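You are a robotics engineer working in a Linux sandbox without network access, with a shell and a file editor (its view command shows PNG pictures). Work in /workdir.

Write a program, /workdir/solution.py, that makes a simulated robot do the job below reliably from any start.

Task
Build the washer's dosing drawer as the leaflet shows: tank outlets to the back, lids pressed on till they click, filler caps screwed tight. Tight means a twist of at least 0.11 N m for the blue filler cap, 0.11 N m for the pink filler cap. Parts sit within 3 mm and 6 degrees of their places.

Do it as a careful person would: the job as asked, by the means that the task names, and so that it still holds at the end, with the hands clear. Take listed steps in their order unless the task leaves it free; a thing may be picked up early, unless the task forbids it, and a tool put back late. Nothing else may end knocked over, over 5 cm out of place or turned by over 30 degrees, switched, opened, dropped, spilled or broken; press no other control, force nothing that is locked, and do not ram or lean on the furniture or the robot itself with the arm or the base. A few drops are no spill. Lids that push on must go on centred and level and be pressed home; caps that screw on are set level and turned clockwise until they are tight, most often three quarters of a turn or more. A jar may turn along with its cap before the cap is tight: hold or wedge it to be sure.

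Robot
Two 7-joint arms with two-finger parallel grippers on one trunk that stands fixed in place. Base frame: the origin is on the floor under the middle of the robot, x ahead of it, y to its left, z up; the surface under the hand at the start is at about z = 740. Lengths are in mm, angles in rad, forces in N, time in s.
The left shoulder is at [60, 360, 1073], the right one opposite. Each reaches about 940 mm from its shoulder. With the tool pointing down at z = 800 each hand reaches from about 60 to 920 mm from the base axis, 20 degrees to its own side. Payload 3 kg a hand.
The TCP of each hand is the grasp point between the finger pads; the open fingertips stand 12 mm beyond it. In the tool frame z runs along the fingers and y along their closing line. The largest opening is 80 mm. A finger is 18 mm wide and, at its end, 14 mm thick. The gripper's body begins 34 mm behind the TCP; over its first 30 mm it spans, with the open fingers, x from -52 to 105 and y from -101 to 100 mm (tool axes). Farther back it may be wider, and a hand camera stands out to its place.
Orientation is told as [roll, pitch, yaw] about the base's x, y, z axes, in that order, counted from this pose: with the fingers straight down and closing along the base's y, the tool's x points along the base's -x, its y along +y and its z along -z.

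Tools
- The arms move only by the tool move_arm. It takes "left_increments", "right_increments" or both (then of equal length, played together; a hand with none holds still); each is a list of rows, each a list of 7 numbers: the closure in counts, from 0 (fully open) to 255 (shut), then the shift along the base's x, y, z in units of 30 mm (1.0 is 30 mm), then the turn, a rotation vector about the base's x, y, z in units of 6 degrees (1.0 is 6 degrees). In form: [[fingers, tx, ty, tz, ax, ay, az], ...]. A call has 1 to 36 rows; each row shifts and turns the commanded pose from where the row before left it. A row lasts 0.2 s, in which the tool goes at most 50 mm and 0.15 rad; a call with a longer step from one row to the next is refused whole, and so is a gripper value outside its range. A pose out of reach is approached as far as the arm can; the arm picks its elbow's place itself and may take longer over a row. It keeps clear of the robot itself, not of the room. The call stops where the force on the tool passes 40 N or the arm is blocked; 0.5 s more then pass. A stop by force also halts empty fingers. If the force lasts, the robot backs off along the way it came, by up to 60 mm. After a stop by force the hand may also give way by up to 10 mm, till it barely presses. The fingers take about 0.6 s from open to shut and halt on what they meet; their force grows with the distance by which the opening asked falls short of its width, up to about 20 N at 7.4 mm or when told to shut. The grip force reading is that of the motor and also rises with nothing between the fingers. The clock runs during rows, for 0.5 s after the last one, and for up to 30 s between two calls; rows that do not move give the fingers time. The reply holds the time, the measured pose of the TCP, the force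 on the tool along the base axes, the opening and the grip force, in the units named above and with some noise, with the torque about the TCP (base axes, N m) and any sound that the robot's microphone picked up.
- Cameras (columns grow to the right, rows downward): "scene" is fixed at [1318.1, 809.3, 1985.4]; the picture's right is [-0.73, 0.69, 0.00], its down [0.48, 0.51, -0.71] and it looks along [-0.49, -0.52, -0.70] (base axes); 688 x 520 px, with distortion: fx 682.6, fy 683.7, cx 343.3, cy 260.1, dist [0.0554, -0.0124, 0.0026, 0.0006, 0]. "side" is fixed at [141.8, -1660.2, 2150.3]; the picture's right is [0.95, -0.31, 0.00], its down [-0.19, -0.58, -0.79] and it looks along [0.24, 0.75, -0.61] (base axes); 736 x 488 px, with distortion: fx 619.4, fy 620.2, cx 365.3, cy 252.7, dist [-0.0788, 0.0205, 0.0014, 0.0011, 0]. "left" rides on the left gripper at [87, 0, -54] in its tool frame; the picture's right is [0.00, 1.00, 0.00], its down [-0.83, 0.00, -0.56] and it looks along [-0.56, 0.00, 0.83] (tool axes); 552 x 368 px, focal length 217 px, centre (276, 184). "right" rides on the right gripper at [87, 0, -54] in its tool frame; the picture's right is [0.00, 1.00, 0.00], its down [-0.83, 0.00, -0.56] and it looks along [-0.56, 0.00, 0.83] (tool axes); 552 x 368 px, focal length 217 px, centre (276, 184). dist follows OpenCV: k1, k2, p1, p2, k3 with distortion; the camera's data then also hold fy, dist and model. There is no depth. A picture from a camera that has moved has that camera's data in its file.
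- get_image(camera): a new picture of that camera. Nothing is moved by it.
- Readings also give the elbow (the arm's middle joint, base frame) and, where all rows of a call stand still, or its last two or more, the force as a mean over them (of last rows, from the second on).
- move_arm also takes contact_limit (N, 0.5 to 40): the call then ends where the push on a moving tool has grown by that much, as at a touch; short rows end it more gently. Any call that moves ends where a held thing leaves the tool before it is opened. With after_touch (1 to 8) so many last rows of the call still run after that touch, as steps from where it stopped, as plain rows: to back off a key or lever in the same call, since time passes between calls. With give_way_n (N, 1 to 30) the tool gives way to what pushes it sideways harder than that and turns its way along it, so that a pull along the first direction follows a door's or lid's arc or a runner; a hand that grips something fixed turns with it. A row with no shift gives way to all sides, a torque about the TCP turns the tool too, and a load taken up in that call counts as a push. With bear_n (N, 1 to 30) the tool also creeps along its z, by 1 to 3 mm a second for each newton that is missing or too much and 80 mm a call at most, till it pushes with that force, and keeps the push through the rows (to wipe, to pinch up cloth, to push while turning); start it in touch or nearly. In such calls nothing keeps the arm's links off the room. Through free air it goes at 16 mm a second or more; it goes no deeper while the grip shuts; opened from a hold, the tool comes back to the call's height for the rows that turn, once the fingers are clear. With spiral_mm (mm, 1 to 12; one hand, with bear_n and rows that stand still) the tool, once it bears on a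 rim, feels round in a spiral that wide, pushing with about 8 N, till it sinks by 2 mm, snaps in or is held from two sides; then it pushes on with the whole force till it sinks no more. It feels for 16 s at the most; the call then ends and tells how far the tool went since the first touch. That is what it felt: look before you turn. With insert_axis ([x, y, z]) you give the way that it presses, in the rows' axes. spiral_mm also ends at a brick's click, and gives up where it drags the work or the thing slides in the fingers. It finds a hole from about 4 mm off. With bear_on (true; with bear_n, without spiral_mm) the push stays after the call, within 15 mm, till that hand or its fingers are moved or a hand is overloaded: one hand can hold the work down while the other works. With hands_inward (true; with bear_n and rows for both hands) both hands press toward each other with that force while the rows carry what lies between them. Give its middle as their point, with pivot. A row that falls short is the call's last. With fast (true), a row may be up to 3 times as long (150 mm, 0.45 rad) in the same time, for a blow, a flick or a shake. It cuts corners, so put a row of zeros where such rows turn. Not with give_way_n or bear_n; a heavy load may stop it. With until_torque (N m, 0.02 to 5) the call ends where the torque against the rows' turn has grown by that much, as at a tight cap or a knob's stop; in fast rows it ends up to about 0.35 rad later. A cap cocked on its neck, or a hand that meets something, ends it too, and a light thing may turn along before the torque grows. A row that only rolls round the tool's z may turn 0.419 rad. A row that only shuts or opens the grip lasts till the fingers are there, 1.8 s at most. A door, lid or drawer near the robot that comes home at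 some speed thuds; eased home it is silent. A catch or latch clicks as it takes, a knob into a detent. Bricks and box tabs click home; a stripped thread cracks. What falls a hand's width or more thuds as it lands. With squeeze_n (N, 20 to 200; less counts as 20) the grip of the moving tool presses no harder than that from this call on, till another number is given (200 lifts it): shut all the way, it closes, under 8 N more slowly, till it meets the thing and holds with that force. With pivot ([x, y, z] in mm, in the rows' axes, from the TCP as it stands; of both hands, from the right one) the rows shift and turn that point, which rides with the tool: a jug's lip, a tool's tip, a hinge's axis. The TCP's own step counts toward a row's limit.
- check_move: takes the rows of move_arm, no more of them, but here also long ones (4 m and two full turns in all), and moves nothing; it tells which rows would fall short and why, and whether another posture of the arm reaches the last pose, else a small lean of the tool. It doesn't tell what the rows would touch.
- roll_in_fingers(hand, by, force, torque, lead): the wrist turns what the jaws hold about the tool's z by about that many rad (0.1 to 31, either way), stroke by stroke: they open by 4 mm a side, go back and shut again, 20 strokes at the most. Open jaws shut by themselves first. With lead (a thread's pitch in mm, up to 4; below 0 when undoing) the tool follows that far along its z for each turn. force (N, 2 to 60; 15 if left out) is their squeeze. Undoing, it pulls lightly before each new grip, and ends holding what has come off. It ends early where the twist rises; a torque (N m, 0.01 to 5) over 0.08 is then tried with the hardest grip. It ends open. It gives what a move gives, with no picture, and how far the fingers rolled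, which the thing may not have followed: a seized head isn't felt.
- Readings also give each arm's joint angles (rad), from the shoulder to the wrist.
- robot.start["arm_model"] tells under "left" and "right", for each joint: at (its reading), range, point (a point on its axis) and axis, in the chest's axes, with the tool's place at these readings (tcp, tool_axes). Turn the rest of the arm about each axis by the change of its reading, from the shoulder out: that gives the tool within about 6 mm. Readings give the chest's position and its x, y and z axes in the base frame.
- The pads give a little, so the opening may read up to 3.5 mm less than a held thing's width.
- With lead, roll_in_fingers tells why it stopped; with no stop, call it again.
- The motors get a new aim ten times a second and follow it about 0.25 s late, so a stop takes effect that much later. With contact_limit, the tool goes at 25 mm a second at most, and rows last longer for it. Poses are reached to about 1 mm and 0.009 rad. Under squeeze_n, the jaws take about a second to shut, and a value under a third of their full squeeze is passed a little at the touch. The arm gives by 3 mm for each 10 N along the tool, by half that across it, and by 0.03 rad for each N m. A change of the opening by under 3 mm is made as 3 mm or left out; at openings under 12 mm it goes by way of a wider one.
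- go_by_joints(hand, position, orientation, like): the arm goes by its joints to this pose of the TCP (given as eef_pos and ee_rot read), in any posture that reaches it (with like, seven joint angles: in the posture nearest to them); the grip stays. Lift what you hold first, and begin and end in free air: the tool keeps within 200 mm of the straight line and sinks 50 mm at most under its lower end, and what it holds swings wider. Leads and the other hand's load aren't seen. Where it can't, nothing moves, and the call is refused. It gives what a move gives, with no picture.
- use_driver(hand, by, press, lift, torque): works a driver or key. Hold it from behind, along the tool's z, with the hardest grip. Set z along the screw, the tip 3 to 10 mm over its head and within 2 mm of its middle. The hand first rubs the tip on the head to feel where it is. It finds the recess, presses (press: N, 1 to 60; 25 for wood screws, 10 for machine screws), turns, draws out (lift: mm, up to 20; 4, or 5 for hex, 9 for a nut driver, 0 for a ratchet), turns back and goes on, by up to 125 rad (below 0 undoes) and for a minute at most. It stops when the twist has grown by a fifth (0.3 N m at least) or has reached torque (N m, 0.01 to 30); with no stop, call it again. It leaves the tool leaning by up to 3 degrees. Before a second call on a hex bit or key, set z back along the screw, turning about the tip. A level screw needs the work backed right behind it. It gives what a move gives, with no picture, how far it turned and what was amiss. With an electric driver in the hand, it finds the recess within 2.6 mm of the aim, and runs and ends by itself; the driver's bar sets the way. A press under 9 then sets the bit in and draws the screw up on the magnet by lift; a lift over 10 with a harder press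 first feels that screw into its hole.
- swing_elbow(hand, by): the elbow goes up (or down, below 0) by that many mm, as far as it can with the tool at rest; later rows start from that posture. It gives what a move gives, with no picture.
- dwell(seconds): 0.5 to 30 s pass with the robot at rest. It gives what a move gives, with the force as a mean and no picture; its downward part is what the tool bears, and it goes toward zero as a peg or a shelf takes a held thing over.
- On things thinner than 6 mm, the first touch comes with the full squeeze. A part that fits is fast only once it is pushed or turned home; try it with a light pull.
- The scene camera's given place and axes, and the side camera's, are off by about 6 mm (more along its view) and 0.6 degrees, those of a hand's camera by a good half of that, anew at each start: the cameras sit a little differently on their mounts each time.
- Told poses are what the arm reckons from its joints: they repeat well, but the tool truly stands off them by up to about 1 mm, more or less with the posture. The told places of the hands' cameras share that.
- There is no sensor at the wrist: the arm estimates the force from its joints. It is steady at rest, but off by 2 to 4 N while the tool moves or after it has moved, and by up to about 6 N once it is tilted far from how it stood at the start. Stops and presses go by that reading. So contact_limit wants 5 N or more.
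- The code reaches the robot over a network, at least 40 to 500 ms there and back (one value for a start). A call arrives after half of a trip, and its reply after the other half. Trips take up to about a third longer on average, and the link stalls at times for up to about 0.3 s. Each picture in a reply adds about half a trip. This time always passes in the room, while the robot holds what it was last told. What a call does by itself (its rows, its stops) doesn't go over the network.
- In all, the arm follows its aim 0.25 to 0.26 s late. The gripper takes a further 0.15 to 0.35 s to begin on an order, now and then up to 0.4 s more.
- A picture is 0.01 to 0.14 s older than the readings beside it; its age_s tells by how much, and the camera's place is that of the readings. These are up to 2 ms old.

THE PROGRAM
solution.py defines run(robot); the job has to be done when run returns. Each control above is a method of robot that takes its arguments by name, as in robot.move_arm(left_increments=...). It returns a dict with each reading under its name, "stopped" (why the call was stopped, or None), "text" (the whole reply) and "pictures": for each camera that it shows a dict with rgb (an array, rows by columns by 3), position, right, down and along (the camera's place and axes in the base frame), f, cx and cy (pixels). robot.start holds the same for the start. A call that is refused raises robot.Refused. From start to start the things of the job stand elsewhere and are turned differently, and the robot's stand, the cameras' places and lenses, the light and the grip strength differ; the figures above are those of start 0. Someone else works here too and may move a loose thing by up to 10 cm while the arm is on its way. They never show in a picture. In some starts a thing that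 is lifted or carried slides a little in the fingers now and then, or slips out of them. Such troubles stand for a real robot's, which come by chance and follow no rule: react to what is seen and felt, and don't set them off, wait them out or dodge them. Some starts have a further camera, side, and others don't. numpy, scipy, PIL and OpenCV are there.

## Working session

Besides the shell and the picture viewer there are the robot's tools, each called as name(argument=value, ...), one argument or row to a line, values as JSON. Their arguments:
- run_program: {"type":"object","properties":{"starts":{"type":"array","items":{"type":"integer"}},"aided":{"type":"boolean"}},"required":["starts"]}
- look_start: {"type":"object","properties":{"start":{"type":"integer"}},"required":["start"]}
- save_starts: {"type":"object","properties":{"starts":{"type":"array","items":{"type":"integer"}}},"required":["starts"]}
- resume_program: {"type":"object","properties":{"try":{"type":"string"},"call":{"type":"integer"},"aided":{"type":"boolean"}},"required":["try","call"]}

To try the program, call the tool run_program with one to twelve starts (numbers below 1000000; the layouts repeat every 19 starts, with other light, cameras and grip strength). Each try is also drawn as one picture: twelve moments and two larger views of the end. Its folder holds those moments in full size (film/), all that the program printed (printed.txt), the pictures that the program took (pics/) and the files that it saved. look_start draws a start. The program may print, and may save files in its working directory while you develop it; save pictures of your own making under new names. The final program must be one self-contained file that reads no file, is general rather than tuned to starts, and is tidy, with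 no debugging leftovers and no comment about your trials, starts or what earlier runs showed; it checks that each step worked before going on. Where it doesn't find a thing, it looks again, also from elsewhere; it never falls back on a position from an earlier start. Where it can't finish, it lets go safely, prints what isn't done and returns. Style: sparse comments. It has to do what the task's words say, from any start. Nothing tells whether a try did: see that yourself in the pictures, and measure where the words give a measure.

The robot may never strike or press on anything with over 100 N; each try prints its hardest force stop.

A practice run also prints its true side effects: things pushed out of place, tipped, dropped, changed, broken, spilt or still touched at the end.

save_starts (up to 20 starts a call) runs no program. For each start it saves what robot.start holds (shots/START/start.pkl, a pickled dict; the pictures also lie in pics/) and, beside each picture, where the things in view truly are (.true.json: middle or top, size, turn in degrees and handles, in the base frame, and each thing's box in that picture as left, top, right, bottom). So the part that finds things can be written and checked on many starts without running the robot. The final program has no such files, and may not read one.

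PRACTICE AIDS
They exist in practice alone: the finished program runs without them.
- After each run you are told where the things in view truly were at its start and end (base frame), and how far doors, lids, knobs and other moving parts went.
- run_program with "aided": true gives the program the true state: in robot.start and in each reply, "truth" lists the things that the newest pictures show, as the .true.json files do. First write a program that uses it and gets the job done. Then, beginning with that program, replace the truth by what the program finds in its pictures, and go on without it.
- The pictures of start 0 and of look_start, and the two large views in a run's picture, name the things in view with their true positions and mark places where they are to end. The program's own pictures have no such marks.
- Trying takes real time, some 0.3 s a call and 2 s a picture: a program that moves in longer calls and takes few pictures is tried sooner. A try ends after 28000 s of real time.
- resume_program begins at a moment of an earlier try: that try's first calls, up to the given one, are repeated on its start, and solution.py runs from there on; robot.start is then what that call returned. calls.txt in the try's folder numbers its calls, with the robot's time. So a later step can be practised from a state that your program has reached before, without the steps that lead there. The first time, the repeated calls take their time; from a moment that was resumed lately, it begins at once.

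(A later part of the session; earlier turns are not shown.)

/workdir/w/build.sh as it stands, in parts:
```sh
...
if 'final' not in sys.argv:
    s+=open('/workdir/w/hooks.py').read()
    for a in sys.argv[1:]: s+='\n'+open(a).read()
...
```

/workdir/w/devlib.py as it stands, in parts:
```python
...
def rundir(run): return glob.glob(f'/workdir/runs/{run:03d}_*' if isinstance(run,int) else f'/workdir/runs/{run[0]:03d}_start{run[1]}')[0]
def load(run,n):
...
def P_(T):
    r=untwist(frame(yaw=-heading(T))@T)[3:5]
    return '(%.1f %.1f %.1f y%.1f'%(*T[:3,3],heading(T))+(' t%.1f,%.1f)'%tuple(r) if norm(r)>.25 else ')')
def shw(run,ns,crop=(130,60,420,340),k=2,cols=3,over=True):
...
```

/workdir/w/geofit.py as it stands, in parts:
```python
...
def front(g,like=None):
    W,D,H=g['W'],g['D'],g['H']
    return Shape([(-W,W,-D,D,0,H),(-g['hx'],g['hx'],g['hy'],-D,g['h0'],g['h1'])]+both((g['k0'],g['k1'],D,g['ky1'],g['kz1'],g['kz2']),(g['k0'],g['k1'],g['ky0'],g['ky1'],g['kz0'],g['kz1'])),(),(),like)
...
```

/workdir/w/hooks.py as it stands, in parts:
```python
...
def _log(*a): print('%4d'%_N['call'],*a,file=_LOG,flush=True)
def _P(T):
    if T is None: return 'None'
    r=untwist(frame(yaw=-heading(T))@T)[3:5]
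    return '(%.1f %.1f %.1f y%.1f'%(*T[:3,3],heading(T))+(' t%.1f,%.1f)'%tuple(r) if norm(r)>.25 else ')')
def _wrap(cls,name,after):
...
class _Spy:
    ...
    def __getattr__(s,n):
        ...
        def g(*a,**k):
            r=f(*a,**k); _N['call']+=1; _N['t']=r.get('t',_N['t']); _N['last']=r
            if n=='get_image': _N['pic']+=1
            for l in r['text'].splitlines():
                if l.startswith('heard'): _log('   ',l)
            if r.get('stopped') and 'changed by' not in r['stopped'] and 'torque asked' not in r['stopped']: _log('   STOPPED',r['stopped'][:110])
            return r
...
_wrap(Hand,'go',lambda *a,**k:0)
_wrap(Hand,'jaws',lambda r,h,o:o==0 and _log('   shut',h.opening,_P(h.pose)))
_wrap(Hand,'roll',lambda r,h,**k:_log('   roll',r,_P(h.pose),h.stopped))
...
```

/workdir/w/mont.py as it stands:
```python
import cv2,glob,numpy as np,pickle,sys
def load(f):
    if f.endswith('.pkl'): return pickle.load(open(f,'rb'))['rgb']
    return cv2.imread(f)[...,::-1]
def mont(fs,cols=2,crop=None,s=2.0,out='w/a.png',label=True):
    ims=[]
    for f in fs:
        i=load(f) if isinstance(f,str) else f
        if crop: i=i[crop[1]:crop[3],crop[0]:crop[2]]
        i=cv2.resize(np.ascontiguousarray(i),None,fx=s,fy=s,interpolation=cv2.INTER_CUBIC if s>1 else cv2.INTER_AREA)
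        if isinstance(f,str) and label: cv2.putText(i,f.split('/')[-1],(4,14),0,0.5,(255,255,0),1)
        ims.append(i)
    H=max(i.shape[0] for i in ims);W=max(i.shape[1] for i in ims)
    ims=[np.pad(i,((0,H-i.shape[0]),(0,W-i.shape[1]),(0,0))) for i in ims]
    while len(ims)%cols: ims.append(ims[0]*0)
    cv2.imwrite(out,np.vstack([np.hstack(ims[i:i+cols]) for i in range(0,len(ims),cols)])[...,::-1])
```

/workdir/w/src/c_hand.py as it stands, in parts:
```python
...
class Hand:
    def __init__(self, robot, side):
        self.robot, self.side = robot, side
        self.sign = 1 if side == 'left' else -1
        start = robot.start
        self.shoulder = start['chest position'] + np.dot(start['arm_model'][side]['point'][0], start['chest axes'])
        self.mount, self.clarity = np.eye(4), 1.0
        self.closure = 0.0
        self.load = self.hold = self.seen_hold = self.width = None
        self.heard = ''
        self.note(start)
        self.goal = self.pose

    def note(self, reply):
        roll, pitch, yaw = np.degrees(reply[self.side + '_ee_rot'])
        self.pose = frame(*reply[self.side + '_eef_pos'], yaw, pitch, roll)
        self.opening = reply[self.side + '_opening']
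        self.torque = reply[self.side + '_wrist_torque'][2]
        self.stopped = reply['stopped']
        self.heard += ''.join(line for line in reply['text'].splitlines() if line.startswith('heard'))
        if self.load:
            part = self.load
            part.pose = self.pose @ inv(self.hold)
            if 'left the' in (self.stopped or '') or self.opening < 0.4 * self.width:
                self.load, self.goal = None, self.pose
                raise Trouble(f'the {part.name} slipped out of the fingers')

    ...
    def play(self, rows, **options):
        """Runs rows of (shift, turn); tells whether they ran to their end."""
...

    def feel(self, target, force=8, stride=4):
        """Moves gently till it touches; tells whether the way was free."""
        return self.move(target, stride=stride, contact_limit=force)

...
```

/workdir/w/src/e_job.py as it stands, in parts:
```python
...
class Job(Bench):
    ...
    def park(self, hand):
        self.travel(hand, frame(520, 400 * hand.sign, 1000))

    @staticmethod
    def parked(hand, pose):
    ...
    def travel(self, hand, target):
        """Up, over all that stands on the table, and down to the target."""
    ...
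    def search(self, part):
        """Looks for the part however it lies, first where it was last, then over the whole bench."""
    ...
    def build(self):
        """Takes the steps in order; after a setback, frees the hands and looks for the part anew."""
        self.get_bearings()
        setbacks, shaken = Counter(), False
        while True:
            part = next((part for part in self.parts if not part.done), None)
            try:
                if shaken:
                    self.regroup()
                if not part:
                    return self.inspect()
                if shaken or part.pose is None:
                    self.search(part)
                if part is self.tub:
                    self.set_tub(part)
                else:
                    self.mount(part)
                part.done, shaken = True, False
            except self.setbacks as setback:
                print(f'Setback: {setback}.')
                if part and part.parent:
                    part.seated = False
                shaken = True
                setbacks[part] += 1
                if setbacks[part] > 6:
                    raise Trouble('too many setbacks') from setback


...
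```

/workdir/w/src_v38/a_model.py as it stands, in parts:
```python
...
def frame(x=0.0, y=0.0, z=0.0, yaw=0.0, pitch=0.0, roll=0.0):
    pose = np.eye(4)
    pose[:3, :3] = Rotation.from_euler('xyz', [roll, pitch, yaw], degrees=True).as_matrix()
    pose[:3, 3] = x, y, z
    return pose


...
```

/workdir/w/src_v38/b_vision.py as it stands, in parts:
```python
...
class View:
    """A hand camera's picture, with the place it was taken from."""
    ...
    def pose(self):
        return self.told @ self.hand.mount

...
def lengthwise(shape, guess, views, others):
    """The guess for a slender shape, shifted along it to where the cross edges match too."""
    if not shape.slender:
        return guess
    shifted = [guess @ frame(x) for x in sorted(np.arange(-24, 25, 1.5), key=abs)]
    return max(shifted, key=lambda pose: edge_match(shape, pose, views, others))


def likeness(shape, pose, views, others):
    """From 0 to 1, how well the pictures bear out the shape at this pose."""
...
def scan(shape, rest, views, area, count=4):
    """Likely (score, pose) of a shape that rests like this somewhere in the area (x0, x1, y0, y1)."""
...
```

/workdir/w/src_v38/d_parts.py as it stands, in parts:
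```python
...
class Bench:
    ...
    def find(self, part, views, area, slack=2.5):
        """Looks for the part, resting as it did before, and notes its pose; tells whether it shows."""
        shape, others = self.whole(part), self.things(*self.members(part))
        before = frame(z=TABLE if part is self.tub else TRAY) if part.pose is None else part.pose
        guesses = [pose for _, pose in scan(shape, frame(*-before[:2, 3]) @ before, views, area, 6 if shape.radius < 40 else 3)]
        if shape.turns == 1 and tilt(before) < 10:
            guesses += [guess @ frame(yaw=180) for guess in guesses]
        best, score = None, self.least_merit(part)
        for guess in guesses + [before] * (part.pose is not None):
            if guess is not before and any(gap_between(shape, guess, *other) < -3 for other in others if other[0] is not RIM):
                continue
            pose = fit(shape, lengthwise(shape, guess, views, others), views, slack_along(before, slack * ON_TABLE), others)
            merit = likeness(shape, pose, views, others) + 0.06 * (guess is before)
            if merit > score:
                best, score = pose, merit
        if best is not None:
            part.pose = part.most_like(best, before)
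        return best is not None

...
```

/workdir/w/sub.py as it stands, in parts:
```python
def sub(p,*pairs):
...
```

```bash
cd /workdir/w; export OMP_NUM_THREADS=1; cat > /tmp/t1.py <<'E'
exec(open('/workdir/w/devlib.py').read())
J,h,v=load((38,32),7)
views=[]
for n in range(1,7):
    d=pickle.load(open(rundir((38,32))+f'/v{n:03d}.pkl','rb')); h.pose=d['pose']; h.opening=d['opening']; views.append(View(d['pic'],h))
half=(400,1040,-60,640)
others=[(J.tanks[0].shape,J.tanks[0].pose)]
for s,p in scan(FRONT,frame(z=TRAY),views,half,12):
  for g in (p,p@frame(yaw=180)):
    t=time.time()
    T=fit(FRONT,lengthwise(FRONT,g,views,others),views,2.5*ON_TABLE,others); a=likeness(FRONT,T,views,others)
    T2=fit(FRONT,lengthwise(FRONT,T,views,others),views,2.5*ON_TABLE,others)
    print('%.3f'%s,P_(g),P_(T),'%.2f'%a,P_(T2),'%.2f'%likeness(FRONT,T2,views,others),'%.1fs'%(time.time()-t))
E
python3 /tmp/t1.py; grep -h "find drawer front" ../runs/03[0-8]_*/log.txt | grep "\[1, " | awk '{print $5,$(NF-6)}' | sort | uniq -c | awk '{printf "%s %s; ",$2,$3}'
```

```text
0.645 (718.0 333.0 744.0 y91.0) (717.4 331.9 744.0 y91.6) 0.23 (717.4 331.7 744.0 y91.6) 0.23 0.8s
0.645 (718.0 333.0 744.0 y-89.0) (717.5 331.9 744.0 y-88.4) 0.25 (717.5 331.7 744.0 y-88.4) 0.26 0.7s
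0.608 (718.0 354.0 744.0 y-89.7) (717.4 333.0 744.0 y-88.5) 0.25 (717.5 331.6 744.0 y-88.4) 0.26 0.7s
0.608 (718.0 354.0 744.0 y90.3) (717.4 331.7 744.0 y91.6) 0.23 (717.4 331.9 744.0 y91.6) 0.23 0.8s
0.604 (688.0 345.0 744.0 y88.3) (688.5 332.2 744.0 y89.6) 0.13 (690.5 303.8 744.0 y91.8) 0.17 0.8s
0.604 (688.0 345.0 744.0 y-91.7) (683.1 325.6 744.0 y-94.8) 0.16 (682.3 304.1 744.0 y-88.9) 0.19 0.7s
0.604 (733.0 303.0 744.0 y-86.9) (732.4 304.5 744.0 y-88.4) 0.30 (732.4 306.7 744.0 y-88.4) 0.30 0.7s
0.604 (733.0 303.0 744.0 y93.1) (732.4 304.3 744.0 y91.6) 0.23 (732.3 304.4 744.0 y91.6) 0.23 0.8s
0.603 (700.0 327.0 744.0 y88.3) (695.5 303.0 744.0 y84.4) 0.17 (695.3 302.8 744.0 y81.9) 0.18 0.8s
0.603 (700.0 327.0 744.0 y-91.7) (699.4 303.6 744.0 y-93.6) 0.18 (699.4 303.5 744.0 y-93.6) 0.18 0.7s
0.595 (730.0 375.0 744.0 y-86.9) (729.8 389.2 744.0 y-88.3) 0.22 (730.6 368.0 744.0 y-88.3) 0.24 0.7s
0.595 (730.0 375.0 744.0 y93.1) (730.3 375.8 744.0 y91.6) 0.19 (731.0 353.5 744.0 y91.6) 0.22 0.7s
0.594 (691.0 306.0 744.0 y93.8) (687.8 303.7 744.0 y95.9) 0.15 (685.1 307.1 744.0 y93.8) 0.15 0.8s
0.594 (691.0 306.0 744.0 y-86.2) (687.9 303.9 744.0 y-84.2) 0.17 (684.2 303.8 744.0 y-84.6) 0.19 0.7s
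0.581 (526.0 321.0 744.0 y-84.1) (523.2 328.0 744.0 y-89.3) 0.14 (521.6 329.2 744.0 y-92.7) 0.17 0.6s
0.581 (526.0 321.0 744.0 y95.9) (526.5 325.7 744.0 y93.5) 0.15 (531.4 319.7 744.0 y91.8) 0.17 0.6s
0.575 (733.0 279.0 744.0 y-89.7) (732.4 304.5 744.0 y-88.5) 0.29 (732.4 306.7 744.0 y-88.4) 0.30 0.7s
0.575 (733.0 279.0 744.0 y90.3) (732.5 298.3 744.0 y91.7) 0.22 (732.4 304.3 744.0 y91.6) 0.23 0.7s
0.572 (718.0 390.0 744.0 y-89.7) (716.0 388.3 744.0 y-88.5) 0.21 (715.9 388.3 744.0 y-88.5) 0.21 0.6s
0.572 (718.0 390.0 744.0 y90.3) (716.7 362.6 744.0 y91.4) 0.18 (717.3 338.2 744.0 y91.4) 0.22 0.7s
0.571 (526.0 300.0 744.0 y-84.1) (520.3 320.4 744.0 y-88.4) 0.16 (521.0 298.8 744.0 y-88.6) 0.18 0.6s
0.571 (526.0 300.0 744.0 y95.9) (519.5 318.0 744.0 y100.3) 0.15 (518.7 322.9 744.0 y98.4) 0.14 0.6s
0.564 (688.0 366.0 744.0 y88.3) (685.8 344.8 744.0 y86.1) 0.13 (685.5 344.5 744.0 y86.3) 0.14 0.7s
0.564 (688.0 366.0 744.0 y-91.7) (688.4 344.5 744.0 y-90.8) 0.14 (686.0 326.1 744.0 y-93.0) 0.15 0.6s
False 0.25/0.00; True 0.46/0.32; True 0.49/0.36; True 0.52/0.37; True 0.55/0.37; True 0.55/0.38; True 0.56/0.39; True 0.56/0.40; True 0.57/0.41; True 0.58/0.39; True 0.60/0.42; True 0.62/0.42; True 0.62/0.43; True 0.63/0.43; True 0.63/0.44; True 0.63/0.45; True 0.64/0.45; 
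```

```bash
cd /workdir/w; export OMP_NUM_THREADS=1; cat > /tmp/e.py <<'E'
exec(open('/workdir/w/sub.py').read())
sub('src/d_parts.py',
("""            guesses += [guess @ frame(yaw=180) for guess in guesses]
""","""            asides = (0, -14, 14) if shape.slender else (0,)
            guesses = [guess @ frame(y=aside, yaw=yaw) for guess in guesses for aside in asides for yaw in (0, 180)]
"""))
sub('src/c_hand.py',
("""        self.note(start)
        self.goal = self.pose
""","""        self.note(start)
        self.goal, self.first_joints = self.pose, self.joints
"""),
("""        self.opening = reply[self.side + '_opening']
""","""        self.joints = np.array(reply[self.side + '_joint angles'], float)
        self.opening = reply[self.side + '_opening']
"""),
("""    def feel(self,""","""    def unwind(self):
        \"\"\"Brings an upper arm that has wound itself round back to its first posture; the hand must be level.\"\"\"
        if abs(self.joints[2] - self.first_joints[2]) > 1 and not self.load:
            with contextlib.suppress(self.robot.Refused):
                self.note(self.robot.go_by_joints(hand=self.side, position=self.pose[:3, 3].tolist(),
                                                  orientation=[0, 0, 0], like=self.first_joints.tolist()))
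                self.goal = self.pose

    def feel(self,"""))
sub('src/e_job.py',
("""        self.travel(hand, frame(520, 400 * hand.sign, 1000))
""","""        self.travel(hand, frame(520, 400 * hand.sign, 1000))
        hand.unwind()
"""),
("""                if shaken or part.pose is None:
                    self.search(part)
""","""                for lost in self.parts:
                    if lost.pose is None or (shaken and lost is part):
                        self.search(lost)
"""))
sub('hooks.py',
("_wrap(Hand,'jaws',lambda r,h,o:o==0","_wrap(Hand,'twist',lambda r,h,n,a:_log('   twist',a,'%.3f'%r,h.opening,_P(h.pose)))\n_wrap(Hand,'unwind',lambda r,h:_log('   park',h.side[0],h.joints[[0,2]]))\nHand.wait=lambda h,n:h.play([np.zeros(6)]*n)\n_wrap(Hand,'jaws',lambda r,h,o,**k:o==0"),
("r=f(*a,**k); _N['call']+=1;","r=f(*a,**k); n=='go_by_joints' and _log('!! UNWIND',k['hand']); _N['call']+=1;"))
E
python3 /tmp/e.py; cat > /tmp/t1.py <<'E'
exec(open('/workdir/w/devlib.py').read())
J,h,v=load((38,32),7)
views=[]
for n in range(1,7):
    d=pickle.load(open(rundir((38,32))+f'/v{n:03d}.pkl','rb')); h.pose=d['pose']; h.opening=d['opening']; views.append(View(d['pic'],h))
t=time.time();print(J.find(J.front,views,(400,1040,-60,640)),P_(J.front.pose),time.time()-t)
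E
python3 /tmp/t1.py; cat > sm.sh <<'E'
#!/bin/bash
for d in /workdir/runs/$(printf %03d $1)_*; do echo "== $(basename $d) tw: $(grep -h ' twist [26] ' $d/log.txt | awk '{if($3==2)i=$4; else printf "%.2f ",$4-i}') press: $(grep -h 'play . [0-9]* \[\(22\|32\)\]' $d/log.txt | awk '{printf "%s ",$8}') j3: $(grep -h ' park ' $d/log.txt | tr -d '[]' | awk '{a=$5<0?-$5:$5; if(a>m)m=a}END{print m}')"; grep -h "!!\|SLIDE\|MOVED\|False\|STOPPED\|CRASH\|FOUND\|thud\|crack\|pop" $d/log.txt | cut -c1-${2:-130} | head -${3:-12}; done
E
./build.sh
```

```text
True (731.7 334.8 744.0 y-88.4) 10.460562229156494
1665 lines
```

run_program(
  starts=[35,36,32],
)

```text
start 35: the program ran to its end; ended at 666 s after 342 calls; force stops 0; side effects: none; picture: runs/053_start35/film.png
truly, at the start (base frame, mm): drawer tub middle [736.0, -69.0, 758.0], turned 26.0 degrees; blue tank middle [610.0, 144.0, 774.0], turned -100.0 degrees; filter tube middle [580.0, 318.0, 768.0], turned -100.0 degrees; level float middle [635.0, 304.0, 752.0], turned -100.0 degrees; pink tank middle [640.0, -292.0, 774.0], turned -90.0 degrees; filter tube middle [580.0, -458.0, 768.0], turned -90.0 degrees; level float middle [637.0, -454.0, 752.0], turned -90.0 degrees; gel flap middle [759.0, -310.0, 768.0], turned -90.0 degrees; drawer front middle [747.0, 199.0, 779.0], turned -100.0 degrees; blue tank lid middle [618.0, 230.0, 755.0], turned -100.0 degrees; blue filler cap middle [697.0, 293.0, 751.0], turned -100.0 degrees; pink tank lid middle [633.0, -378.0, 755.0], turned -90.0 degrees; pink filler cap middle [700.0, -454.0, 751.0], turned -90.0 degrees; detergent parts tray middle [658.0, 215.0, 746.0], turned -100.0 degrees; softener parts tray middle [675.0, -370.0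, 748.0], turned -90.0 degrees
truly, at the end (base frame, mm): drawer tub middle [606.0, -78.0, 758.0], turned -91.0 degrees; blue tank middle [620.0, -18.0, 774.0], turned -91.0 degrees; filter tube middle [649.0, -18.0, 772.0], turned -132.0 degrees; pink tank middle [619.0, -140.0, 774.0], turned -91.0 degrees; filter tube middle [648.0, -140.0, 772.0], turned -60.0 degrees; level float middle [580.0, -139.0, 756.0], turned -77.0 degrees; gel flap middle [593.0, -78.0, 768.0], turned -91.0 degrees; drawer front middle [523.0, -78.0, 776.0], turned -91.0 degrees; blue tank lid middle [613.0, -18.0, 811.0], turned -91.0 degrees; blue filler cap middle [613.0, -18.0, 820.0], turned 64.0 degrees; pink tank lid middle [612.0, -140.0, 811.0], turned -91.0 degrees; pink filler cap middle [612.0, -140.0, 820.0], turned 59.0 degrees; softener parts tray middle [675.0, -370.0, 748.0], turned -90.0 degrees; detergent parts tray middle [658.0, 215.0, 746.0], turned -100.0 degrees
truly, parts that move: green mailer left front ear turns from 90 (shut) to 0 (open) degrees: -0 at the start, -0 to -0 on the way, -0 at the end; green mailer front wall turns from 90 (shut) to 0 (open) degrees: 0 at the start, 0 to 0 on the way, 0 at the end; green mailer right front ear turns from 90 (shut) to 0 (open) degrees: -0 at the start, -0 to -0 on the way, -0 at the end; green mailer right inner wall turns from 90 (shut) to 0 (open) degrees: 0 at the start, 0 to 0 on the way, 0 at the end
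The drawer is built.
t 666.4 calls 342 pics 69 cpu 136

start 36: the program ran to its end; ended at 1143 s after 472 calls; force stops 0; side effects: dd front is still touched; picture: runs/053_start36/film.png
truly, at the start (base frame, mm): drawer tub middle [775.0, 57.0, 758.0], turned 32.0 degrees; blue tank middle [684.0, 288.0, 774.0], turned -92.0 degrees; filter tube middle [630.0, 456.0, 768.0], turned -92.0 degrees; level float middle [687.0, 450.0, 752.0], turned -92.0 degrees; pink tank middle [683.0, -135.0, 774.0], turned -91.0 degrees; filter tube middle [620.0, -300.0, 768.0], turned -91.0 degrees; level float middle [677.0, -297.0, 752.0], turned -91.0 degrees; gel flap middle [801.0, -155.0, 768.0], turned -91.0 degrees; drawer front middle [811.0, 360.0, 779.0], turned -92.0 degrees; blue tank lid middle [680.0, 374.0, 755.0], turned -92.0 degrees; blue filler cap middle [750.0, 447.0, 751.0], turned -92.0 degrees; pink tank lid middle [674.0, -221.0, 755.0], turned -91.0 degrees; pink filler cap middle [744.0, -287.0, 751.0], turned -118.0 degrees; detergent parts tray middle [722.0, 364.0, 746.0], turned -92.0 degrees; softener parts tray middle [716.0, -214.0, 748.0], turned -91.0 degrees
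truly, at the end (base frame, mm): drawer tub middle [656.0, 76.0, 758.0], turned -92.0 degrees; blue tank middle [671.0, 136.0, 774.0], turned -93.0 degrees; filter tube middle [699.0, 134.0, 772.0], turned -126.0 degrees; level float middle [632.0, 139.0, 756.0], turned -141.0 degrees; pink tank middle [666.0, 15.0, 774.0], turned -93.0 degrees; filter tube middle [694.0, 14.0, 772.0], turned -52.0 degrees; level float middle [627.0, 16.0, 756.0], turned -86.0 degrees; gel flap middle [642.0, 76.0, 768.0], turned -92.0 degrees; drawer front middle [597.0, -5.0, 848.0], turned 135.0 degrees; blue tank lid middle [664.0, 137.0, 811.0], turned -93.0 degrees; blue filler cap middle [664.0, 137.0, 820.0], turned 68.0 degrees; pink tank lid middle [658.0, 15.0, 811.0], turned -93.0 degrees; pink filler cap middle [658.0, 15.0, 820.0], turned 75.0 degrees; softener parts tray middle [717.0, -213.0, 748.0], turned -91.0 degrees; detergent parts tray middle [722.0, 364.0, 746.0], turned -92.0 degrees
truly, parts that move: green mailer left front ear turns from 90 (shut) to 0 (open) degrees: -0 at the start, -0 to -0 on the way, -0 at the end; green mailer front wall turns from 90 (shut) to 0 (open) degrees: 0 at the start, 0 to 0 on the way, 0 at the end; green mailer right front ear turns from 90 (shut) to 0 (open) degrees: -0 at the start, -0 to -0 on the way, -0 at the end
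Setback: the drawer front slipped out of the fingers.
Setback: the right hand does not get there.
Setback: the drawer front slipped out of the fingers.
Setback: the left hand does not get there.
Setback: the left hand does not get there.
Setback: the left hand does not get there.
Setback: the left hand does not get there.
Stopping: too many setbacks.
Not done: drawer front
t 1142.7 calls 472 pics 94 cpu 605

start 32: the program ran to its end; ended at 762 s after 341 calls; force stops 0; side effects: none; picture: runs/053_start32/film.png
truly, at the start (base frame, mm): drawer tub middle [613.0, 14.0, 758.0], turned -142.0 degrees; blue tank middle [608.0, 253.0, 774.0], turned -88.0 degrees; filter tube middle [543.0, 417.0, 768.0], turned -88.0 degrees; level float middle [600.0, 415.0, 752.0], turned -88.0 degrees; pink tank middle [590.0, -192.0, 774.0], turned -90.0 degrees; filter tube middle [530.0, -358.0, 768.0], turned -90.0 degrees; level float middle [587.0, -354.0, 752.0], turned -90.0 degrees; gel flap middle [709.0, -210.0, 768.0], turned -90.0 degrees; drawer front middle [730.0, 335.0, 779.0], turned -88.0 degrees; blue tank lid middle [598.0, 339.0, 755.0], turned -88.0 degrees; blue filler cap middle [663.0, 417.0, 751.0], turned -88.0 degrees; pink tank lid middle [615.0, -293.0, 755.0], turned -95.0 degrees; pink filler cap middle [650.0, -354.0, 751.0], turned -90.0 degrees; detergent parts tray middle [640.0, 332.0, 746.0], turned -88.0 degrees; softener parts tray middle [625.0, -270.0, 748.0], turned -90.0 degrees
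truly, at the end (base frame, mm): drawer tub middle [573.0, 33.0, 758.0], turned -89.0 degrees; blue tank middle [585.0, 95.0, 774.0], turned -89.0 degrees; filter tube middle [614.0, 95.0, 772.0], turned -122.0 degrees; level float middle [546.0, 94.0, 756.0], turned -103.0 degrees; pink tank middle [587.0, -27.0, 774.0], turned -89.0 degrees; filter tube middle [616.0, -27.0, 772.0], turned -60.0 degrees; level float middle [548.0, -28.0, 756.0], turned -45.0 degrees; gel flap middle [560.0, 33.0, 768.0], turned -89.0 degrees; drawer front middle [490.0, 32.0, 776.0], turned -89.0 degrees; blue tank lid middle [578.0, 95.0, 811.0], turned -89.0 degrees; blue filler cap middle [578.0, 95.0, 820.0], turned 62.0 degrees; pink tank lid middle [580.0, -27.0, 812.0], turned -89.0 degrees; pink filler cap middle [580.0, -27.0, 821.0], turned 61.0 degrees; detergent parts tray middle [640.0, 332.0, 746.0], turned -88.0 degrees; softener parts tray middle [625.0, -270.0, 748.0], turned -90.0 degrees
The drawer is built.
t 762.0 calls 341 pics 67 cpu 125
```

```bash
cd /workdir/w; ./sm.sh 53 150 30; L=../runs/053_start36/log.txt; n=$(grep -n "grip drawer front" $L | head -1 | cut -d: -f1); tail -n +$n $L | grep -v " pic \| find \(blue\|pink\|tub\)" | cut -c1-150 | head -90
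```

```text
== 053_start32 tw: 0.12 0.22  press: 825.3 826.6  j3: 0.7
  87   MOVED pink tank [ 18.2 -24.9   0. ]
== 053_start35 tw: 0.14 0.27  press: 825.6 825.0  j3: 0.4
 336   sits drawer front False [61.  88.7 74.7  0.1 -0.1  0. ] 0.57
 338   sits drawer front False [ 0.5 -0.1  1.7  0.5 -0.2  0.1] 0.52
== 053_start36 tw: 0.28 0.25  press: 825.3 825.9  j3: 0.4
 321   MOVED drawer front [ 0.5 61.3 -0. ]
 324   MOVED drawer front [ -2.1 -59.4   0. ]
 333    STOPPED stopped in row 4 (left hand): the held thing left the tool; the commanded pose is now the measured one
 333 !! play Trouble the drawer front slipped out of the fingers
 345   sits drawer front False
 351  FOUND drawer front (810.3 355.7 761.0 y-89.8 t-89.2,-0.1) 0.52
 366 !! go Trouble the right hand does not get there
 378 !! UNWIND left
 386   sits drawer front False
 392  FOUND drawer front (714.4 278.2 761.4 y-2.8 t-89.9,-1.3) 0.55
 401    STOPPED stopped in row 4 (left hand): the held thing left the tool; the commanded pose is now the measured one
 401 !! play Trouble the drawer front slipped out of the fingers
 413   sits drawer front False
 419  FOUND drawer front (713.0 276.6 761.3 y-3.2 t-89.6,-1.2) 0.55
 431    SLIDE drawer front (0.4 -34.0 -7.4 y0.1 t-90.0,0.1) -> (-0.7 -34.4 -12.5 y0.1 t-90.1,0.4)
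 447 !! go Trouble the left hand does not get there
 452 !! go Trouble the left hand does not get there
 457 !! go Trouble the left hand does not get there
 462 !! go Trouble the left hand does not get there
 467 !! go Trouble the left hand does not get there
 472 !! go Trouble the right hand does not get there
 317   grip drawer front l (814.9 360.5 808.0 y-92.5) hold (0.0 0.0 64.0 y0.0) 28
 319    park r [ 0.2 -0.3]
 321   find drawer front True (815.5 421.8 744.0 y87.4) 0.52/0.47 [63]
 321   MOVED drawer front [ 0.5 61.3 -0. ]
 321   grip drawer front l (815.5 421.8 808.0 y87.4) hold (0.0 0.0 64.0 y0.0) 28
 324   find drawer front True (813.4 362.4 744.0 y-92.8) 0.69/0.48 [64]
 324   MOVED drawer front [ -2.1 -59.4   0. ]
 324   grip drawer front l (813.4 362.4 808.0 y-92.8) hold (0.0 0.0 64.0 y0.0) 28
 327   find drawer front True (812.9 360.4 744.0 y-92.5) 0.55/0.49 [65]
 330    play l 7 [8] (813.2 359.9 807.8 y-92.8 t0.1,0.2) e [ 0.3 -0.5 -0.2]
 331    shut 13.7 (813.2 360.2 808.0 y-92.7 t0.1,0.2)
 332   pick ok ['drawer front'] t=697
 333    STOPPED stopped in row 4 (left hand): the held thing left the tool; the commanded pose is now the measured one
 333 !! play Trouble the drawer front slipped out of the fingers
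 336    park l [-0.3  0.2]
 338    park r [ 0.2 -0.2]
 345   sits drawer front False
 345   trace drawer front 0.53 (810.6 356.1 760.2 y-90.2 t-88.6,-0.5) [67, 68, 69] 93s
 351   trace drawer front 0.52 (810.3 355.7 761.0 y-89.8 t-89.2,-0.1) [70, 71, 72] 65s
 351  FOUND drawer front (810.3 355.7 761.0 y-89.8 t-89.2,-0.1) 0.52
 351   grip drawer front None
 351   grip drawer front l (844.2 355.9 769.5 y-89.7 t0.8,-0.1) hold (-0.0 -8.0 34.0 y0.0 t90.0,-0.0) 80
 354   find drawer front True (810.3 355.9 761.0 y-90.0 t-89.2,-0.1) 0.40/0.29 [73]
 357    play l 7 [8] (843.9 355.4 769.5 y-89.7 t0.8,-0.1) e [-0.3 -0.5  0. ]
 358    shut 69.6 (843.9 355.4 769.3 y-90.2 t0.8,-0.1)
 359   pick ok ['drawer front'] t=805
 364    play r 20  (719.3 -188.8 989.2 y39.2 t76.2,-0.4) e [ 25.5 -97.3   3.6] F [-4.3  0.7 -3.1]
 365    play r 3  (703.1 -135.4 986.1 y42.3 t83.6,-0.2) e [  9.3 -43.9   0.5] F [-4.2  3.9 -2.9]
 366    play r 2  (696.0 -114.3 985.0 y43.4 t86.4,-0.1) e [  2.2 -22.8  -0.6] F [-2.9 -0.3 -3.8]
 366 !! go Trouble the right hand does not get there
 368    play r 3  (696.3 -115.6 983.8 y43.4 t86.4,-0.2) e [-30.5  31.3  -4. ]
 369    play r 22  (696.5 -115.7 984.8 y43.4 t86.4,-0.2) e [176.5 284.3 -15.2] F [-3.7  2.1 -2. ]
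 370    park r [ 0.1 -0.2]
 374    play l 32 [8] (715.3 310.6 771.1 y-2.8) STOP
 375    play l 3 [8] (713.8 309.6 771.1 y-2.5) STOP
 377   put_down ok [] t=855
 378 !! UNWIND left
 379    park l [-0.1  0. ]
 386   sits drawer front False
 386   trace drawer front 0.53 (714.0 277.8 760.0 y-3.9 t-88.2,-2.2) [76, 77, 78] 86s
 392   trace drawer front 0.55 (714.4 278.2 761.4 y-2.8 t-89.9,-1.3) [79, 80, 81] 76s
 392  FOUND drawer front (714.4 278.2 761.4 y-2.8 t-89.9,-1.3) 0.55
 392   grip drawer front None
 392   grip drawer front l (715.4 312.1 769.4 y-2.0 t0.1,-0.8) hold (-0.0 -8.0 34.0 y0.0 t90.0,-0.0) 80
 395   find drawer front True (713.6 276.3 761.4 y-2.7 t-89.9,-1.3) 0.54/0.33 [82]
 398    play l 7 [8] (714.9 309.8 768.2 y-2.2 t-0.1,-0.8) e [ 0.3 -0.4 -1.2]
 399    shut 69.9 (714.7 309.9 768.1 y-2.2 t-0.0,-0.8)
 400   pick ok ['drawer front'] t=959
 401    STOPPED stopped in row 4 (left hand): the held thing left the tool; the commanded pose is now the measured one
 401 !! play Trouble the drawer front slipped out of the fingers
 404    park l [-0.2  0.1]
 406    park r [ 0.1 -0.2]
 413   sits drawer front False
 413   trace drawer front 0.55 (713.7 276.7 759.3 y-3.0 t-87.3,-0.5) [84, 85, 86] 87s
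 419   trace drawer front 0.55 (713.0 276.6 761.3 y-3.2 t-89.6,-1.2) [87, 88, 89] 67s
 419  FOUND drawer front (713.0 276.6 761.3 y-3.2 t-89.6,-1.2) 0.55
 419   grip drawer front None
 419   grip drawer front l (714.3 310.5 769.5 y-2.4 t0.4,-0.8) hold (-0.0 -8.0 34.0 y0.0 t90.0,-0.0) 80
 422   find drawer front True (712.9 274.7 761.3 y-3.0 t-89.6,-1.2) 0.51/0.32 [90]
 425    play l 7 [8] (713.7 308.9 768.9 y-2.4 t0.3,-0.8) e [-0.4  0.2 -0.6]
 426    shut 69.9 (713.7 308.8 768.9 y-2.4 t0.3,-0.9)
 427   pick ok ['drawer front'] t=1066
 431    SLIDE drawer front (0.4 -34.0 -7.4 y0.1 t-90.0,0.1) -> (-0.7 -34.4 -12.5 y0.1 t-90.1,0.4)
 433    play r 20  (717.9 -190.1 989.4 y39.4 t77.0,0.0) e [ 28.6 -93.6   2.1]
 434    play r 3  (686.9 -96.5 986.4 y45.2 t88.9,0.4) e [-2.4 -0.  -0.9] F [-2.3  1.7 -5.4]
 438    play r 9 [8] (655.7 -62.9 988.1 y45.5 t88.5,-0.6) e [0.7 0.3 0.1] F [-3.1  1.4 -4.2]
 439    shut 69.9 (655.8 -63.0 988.6 y45.7 t88.7,-1.0)
 444    play l 45  (625.7 151.6 976.1 y179.5 t107.6,1.0) e [ 105.7 -248.4  -23.9] F [-4.  -0.5  3. ]
 446    play l 37  (596.5 216.0 982.0 y-133.8 t79.6,0.2) e [  76.5 -184.   -18. ]
 447    play l 27  (596.0 215.7 982.5 y-133.8 t79.6,0.2) e [  76.  -184.3  -17.5] F [-3.6  1.8  2.6]
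 447 !! go Trouble the left hand does not get there
 450    play l 32  (474.7 347.5 1018.4 y-121.6 t71.9,-0.3) e [-45.3 -52.5  18.4]
 451    play l 25  (475.7 347.9 1018.5 y-121.1 t71.4,-0.4) e [-44.3 -52.1  18.5]
 452    play l 25  (477.0 349.2 1018.7 y-120.4 t70.9,-0.7) e [-43.  -50.8  18.7]
 452 !! go Trouble the left hand does not get there
 454    play l 3  (457.9 361.9 1027.2 y-120.4 t70.9,-0.5) e [17.4 -9.2 -6.2]
 455    play l 27  (457.2 362.6 1028.3 y-120.5 t70.9,-0.5) e [-62.8 -37.4  28.3]
 456    play l 24  (458.3 364.2 1028.5 y-119.0 t69.7,-0.7) e [-61.7 -35.8  28.5]
 457    play l 24  (460.1 365.8 1028.4 y-118.5 t69.0,-0.8) e [-59.9 -34.2  28.4] F [-3.7  1.3  3.4]
 457 !! go Trouble the left hand does not get there
 459    play l 3  (449.4 371.8 1034.4 y-118.4 t68.6,-0.9) e [ 26.  -14.4 -10.1]
 460    play l 27  (447.2 374.3 1036.2 y-118.5 t68.6,-0.8) e [-72.8 -25.7  36.2] F [-3.8  1.6  2.4]
 461    play l 24  (450.2 375.1 1036.1 y-116.2 t67.1,-1.4) e [-69.8 -24.9  36.1]
 462    play l 23  (451.2 376.6 1036.2 y-115.2 t66.3,-1.7) e [-68.8 -23.4  36.2]
 462 !! go Trouble the left hand does not get there
 464    play l 3  (434.4 385.9 1045.6 y-115.1 t65.9,-1.7) e [20.  -9.2 -8.7] F [-3.5  2.   2.6]
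 465    play l 26  (433.6 386.2 1046.3 y-115.1 t65.9,-1.7) e [-86.4 -13.8  46.3]
 466    play l 23  (439.0 388.4 1045.6 y-110.6 t62.8,-1.8) e [-81.  -11.6  45.6]
 467    play l 22  (441.4 389.4 1046.3 y-108.1 t61.2,-2.1) e [-78.6 -10.6  46.3]
 467 !! go Trouble the left hand does not get there
```

View /workdir/runs/053_start36/film.png

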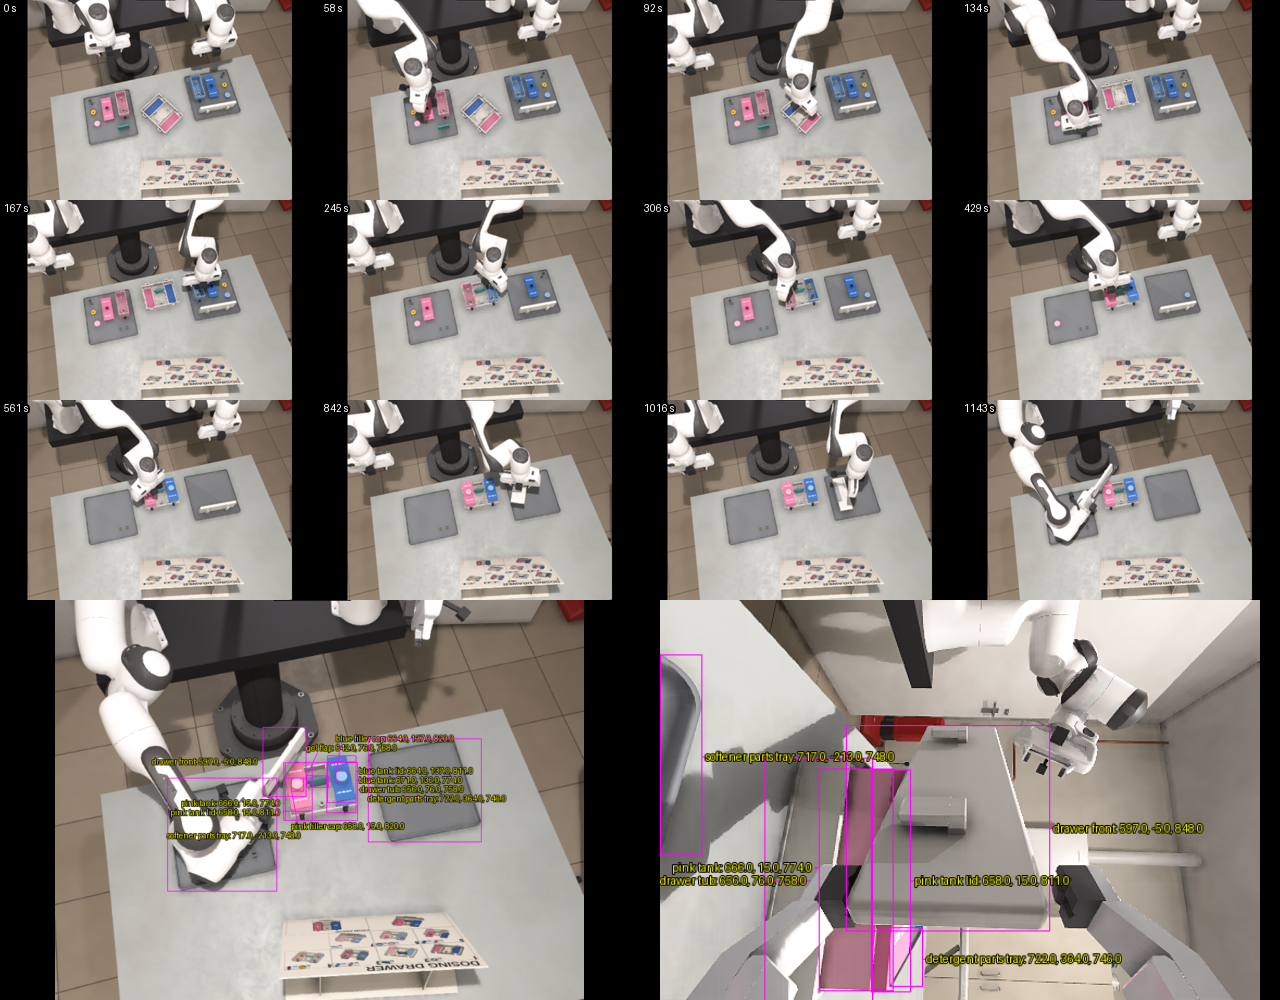

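```bash
cd /workdir/w; ls ../runs/053_start32 | grep -v "^v[0-9]"; cat ../runs/053_start32/printed.txt | head; L=../runs/053_start32/log.txt; n=$(grep -n "grip pink lid" $L | head -1 | cut -d: -f1); tail -n +$n $L | grep -v " pic \| find \| park" | cut -c1-150 | head -62
```

```text
calls.txt
film
film.png
log.txt
pics
printed.txt
solution.py
The drawer is built.
t 762.0 calls 341 pics 67 cpu 125
 196   grip pink lid r (616.2 -293.6 761.6 y-4.8) hold (0.0 0.0 17.5 y-90.0) 68
 203    play r 7 [8] (616.1 -293.4 761.4 y-4.8) e [ 0.1 -0.4 -0.2]
 204    shut 53.1 (616.1 -293.4 761.4 y-4.8)
 205   pick ok ['pink lid'] t=423
 207   sight pink lid seat (579.0 -29.8 800.6 y-88.7)
 210    play r 3 [8] (579.1 -30.0 818.1 y1.4) e [-0.  -0.2  0.2]
 210   place ok ['pink lid'] t=434
 215     heard: snap
 215    play r 15 [22] (580.1 -28.8 826.6 y1.3 t-0.3,0.0) STOP
 218   sits pink lid True [-0.  -0.5  0.9  0.  -0.   0.1] 0.76
 218  mount ok ['pink lid'] t=446
 218   grip blue filler cap l (663.5 417.6 758.5 y-0.0) hold (0.0 0.0 14.5 y0.0) 39
 225    play l 7 [8] (663.3 417.1 758.4 y0.3) e [ 0.3 -0.1 -0.1]
 226    shut 31.0 (663.3 417.0 758.5 y0.3)
 227   pick ok ['blue filler cap'] t=466
 229   sight blue filler cap seat (574.1 93.0 814.2 y-88.6)
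 231   sight blue filler cap seat (576.1 93.1 814.2 y-88.5)
 234    play l 7 [8] (576.6 92.3 832.2 y-28.6) STOP
 234   place ok ['blue filler cap'] t=483
 239    shut 0.0 (520.1 -399.5 999.7 y-0.3)
 241    play r 9 [6] (533.4 -46.3 829.1 y90.7 t0.2,-48.0) STOP
 242    play r 1  (534.8 -45.9 828.7 y90.8 t-0.2,-48.6) e [1.4 0.4 9.6] F [-0.2  1.  24.3]
 244    play l 6 [8] (576.2 92.3 834.4 y-27.6 t-0.1,-0.2) e [-0.1 -0.1 -0.3]
 245    roll 8.308 (576.2 92.0 831.7 y-142.9 t-0.2,0.2) None
 253    twist 2 0.040 44.2 (576.0 92.2 831.7 y-39.5 t-0.1,-0.2)
 254    play l 1 [23] (576.0 92.1 831.2 y-39.5 t-0.1,-0.3) e [-0.2 -0.3 -0.3]
 254    shut 31.0 (576.0 92.1 831.2 y-39.5 t-0.1,-0.3)
 261    twist 6 0.165 31.4 (575.3 92.2 830.6 y-139.1 t0.0,-0.5)
 262    play l 1 [200] (575.9 92.2 829.8 y-139.6 t0.1,-0.5) e [-0.3 -0.2 -1.2]
 265    play r 4  (533.8 -121.5 899.8 y91.0 t0.0,-48.1) e [ -1.7  -0.6 -10. ]
 267   screw ok ['blue filler cap'] t=572
 269   sits blue filler cap True [-0.1  0.3  0.8 -0.  -0.1  0. ] 0.36
 269  mount ok ['blue filler cap'] t=574
 269   grip pink filler cap r (651.9 -354.9 758.5 y60.0) hold (0.0 0.0 14.5 y60.0) 46
 276    play r 7 [8] (650.7 -353.9 758.7 y60.3) e [-0.3 -0.7  0.2]
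 277    shut 30.7 (650.6 -353.8 758.7 y60.3)
 278   pick ok ['pink filler cap'] t=595
 280   sight pink filler cap seat (579.1 -29.2 814.2 y-88.8)
 283    play r 7 [8] (579.6 -28.8 833.3 y31.1 t-0.0,-0.3) STOP
 283   place ok ['pink filler cap'] t=607
 288    shut 0.0 (519.1 399.9 1000.8 y0.2)
 290    play l 9 [6] (531.7 108.1 827.8 y-88.8 t-0.1,-48.0) STOP F [ 0.2 -4.2  2.8]
 291    play l 1  (534.0 108.1 827.5 y-89.0 t0.3,-48.5) e [2.3 0.  9.7] F [-0.8 -3.6 25.4]
 293    play r 6 [8] (579.6 -28.3 834.2 y122.6) e [-0.7  0.1 -0.5]
 294    roll 8.308 (579.2 -29.3 830.6 y6.8) None
 302    twist 2 -0.140 44.2 (581.3 -27.8 831.4 y110.7 t-0.2,-0.3)
 303    play r 1 [23] (580.7 -27.7 832.1 y110.7 t-0.2,-0.2) e [ 0.2  0.1 -0.1]
 303    shut 31.0 (580.7 -27.7 832.1 y110.7 t-0.2,-0.2)
 310    twist 6 0.082 31.4 (581.4 -28.4 831.0 y11.0 t-0.1,-0.5)
 311    play r 1 [200] (580.9 -28.4 831.2 y10.5 t-0.1,-0.5) e [ 0.4 -0.6 -0.5]
 313    play r 1  (581.3 -26.7 864.6 y10.5 t-0.1,-0.5) e [ 0.8  1.1 -2.1]
 315    play l 4  (529.5 183.3 898.1 y-88.9 t0.1,-47.8) e [ -2.8   0.4 -10.7]
 317   screw ok ['pink filler cap'] t=699
 319   sits pink filler cap True [-0.3 -0.1  0.4  0.2  0.   0. ] 0.61
 319  mount ok ['pink filler cap'] t=700
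 319   grip drawer front l (731.7 334.8 808.0 y-88.3) hold (0.0 0.0 64.0 y0.0) 28
 326    play l 7 [8] (729.8 334.5 807.2 y-88.5) e [-0.7 -0.  -0.8]
 327    shut 13.9 (729.8 334.5 807.3 y-88.5)
 328   pick ok ['drawer front'] t=724
 330   sight drawer front seat (490.2 31.3 740.1 y-88.6)
 333    play l 12 [8] (490.3 31.5 804.3 y-88.5) STOP
 333   place ok ['drawer front'] t=739
```

```bash
cd /workdir/w; export OMP_NUM_THREADS=1; cat > /tmp/t1.py <<'E'
exec(open('/workdir/w/devlib.py').read())
shw((53,36),[63,64,65,70,71,73],crop=None,k=1,cols=3,over=True)
E
python3 /tmp/t1.py
```

```text
(no output)
```

View /workdir/w/a.png

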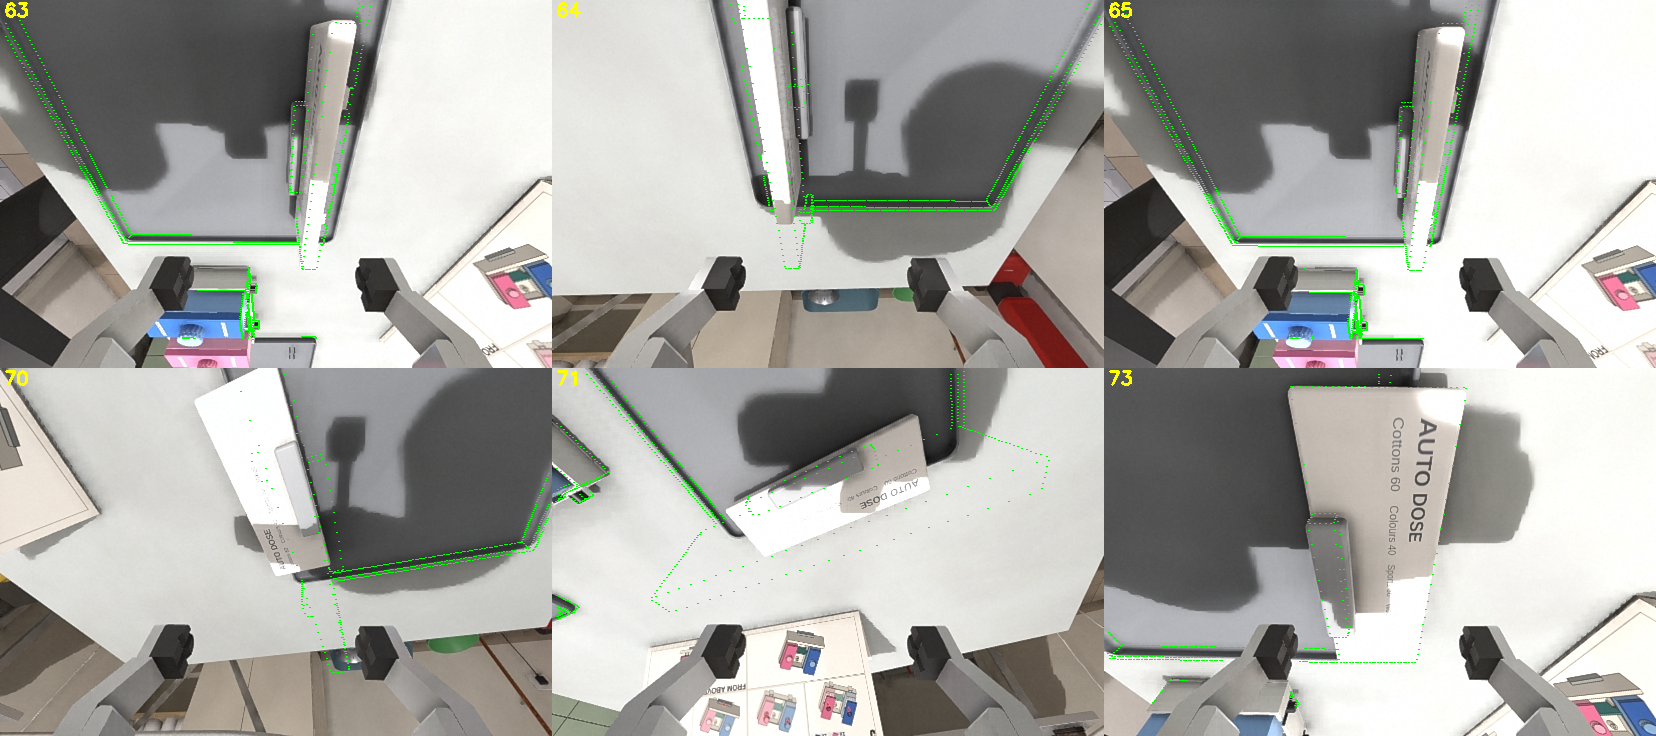

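```bash
cd /workdir/runs; sed -n '330,334p' 053_start36/calls.txt | cut -c1-260; for d in 038_* 053_*; do echo -n "$d: "; grep -A12 "grip drawer front" $d/log.txt | grep " shut" | awk '{printf "%s ",$3}'; grep -A9 "grip blue lid" $d/log.txt | grep " shut" | awk '{printf "lid %s ",$3}'; echo; done; grep -l "left the tool" */log.txt | while read f; do echo "$f $(grep -A1 'left the tool' $f | grep -o 'in row [0-9]*\|the [a-z ]* slipped' | tr '\n' ' ')"; done
```

```text
330 695.6 s move_arm
331 697.0 s move_arm
332 697.1 s get_image
333 698.7 s move_arm
334 700.0 s move_arm
038_start29: 13.9 lid 53.0 
038_start30: 13.8 lid 53.1 
038_start31: 13.8 lid 53.4 
038_start32: 13.9 lid 53.1 
038_start33: 13.9 lid 53.3 
038_start34: 13.8 lid 53.2 
038_start35: 13.7 lid 52.9 
038_start36: 13.7 lid 53.3 
053_start32: 13.9 lid 53.1 
053_start35: 13.7 lid 52.9 
053_start36: 13.7 69.6 69.9 69.9 lid 53.3 
028_start20/log.txt in row 4 the blue tank slipped in row 6 the pink tank slipped 
053_start36/log.txt in row 4 the drawer front slipped in row 4 the drawer front slipped 
```

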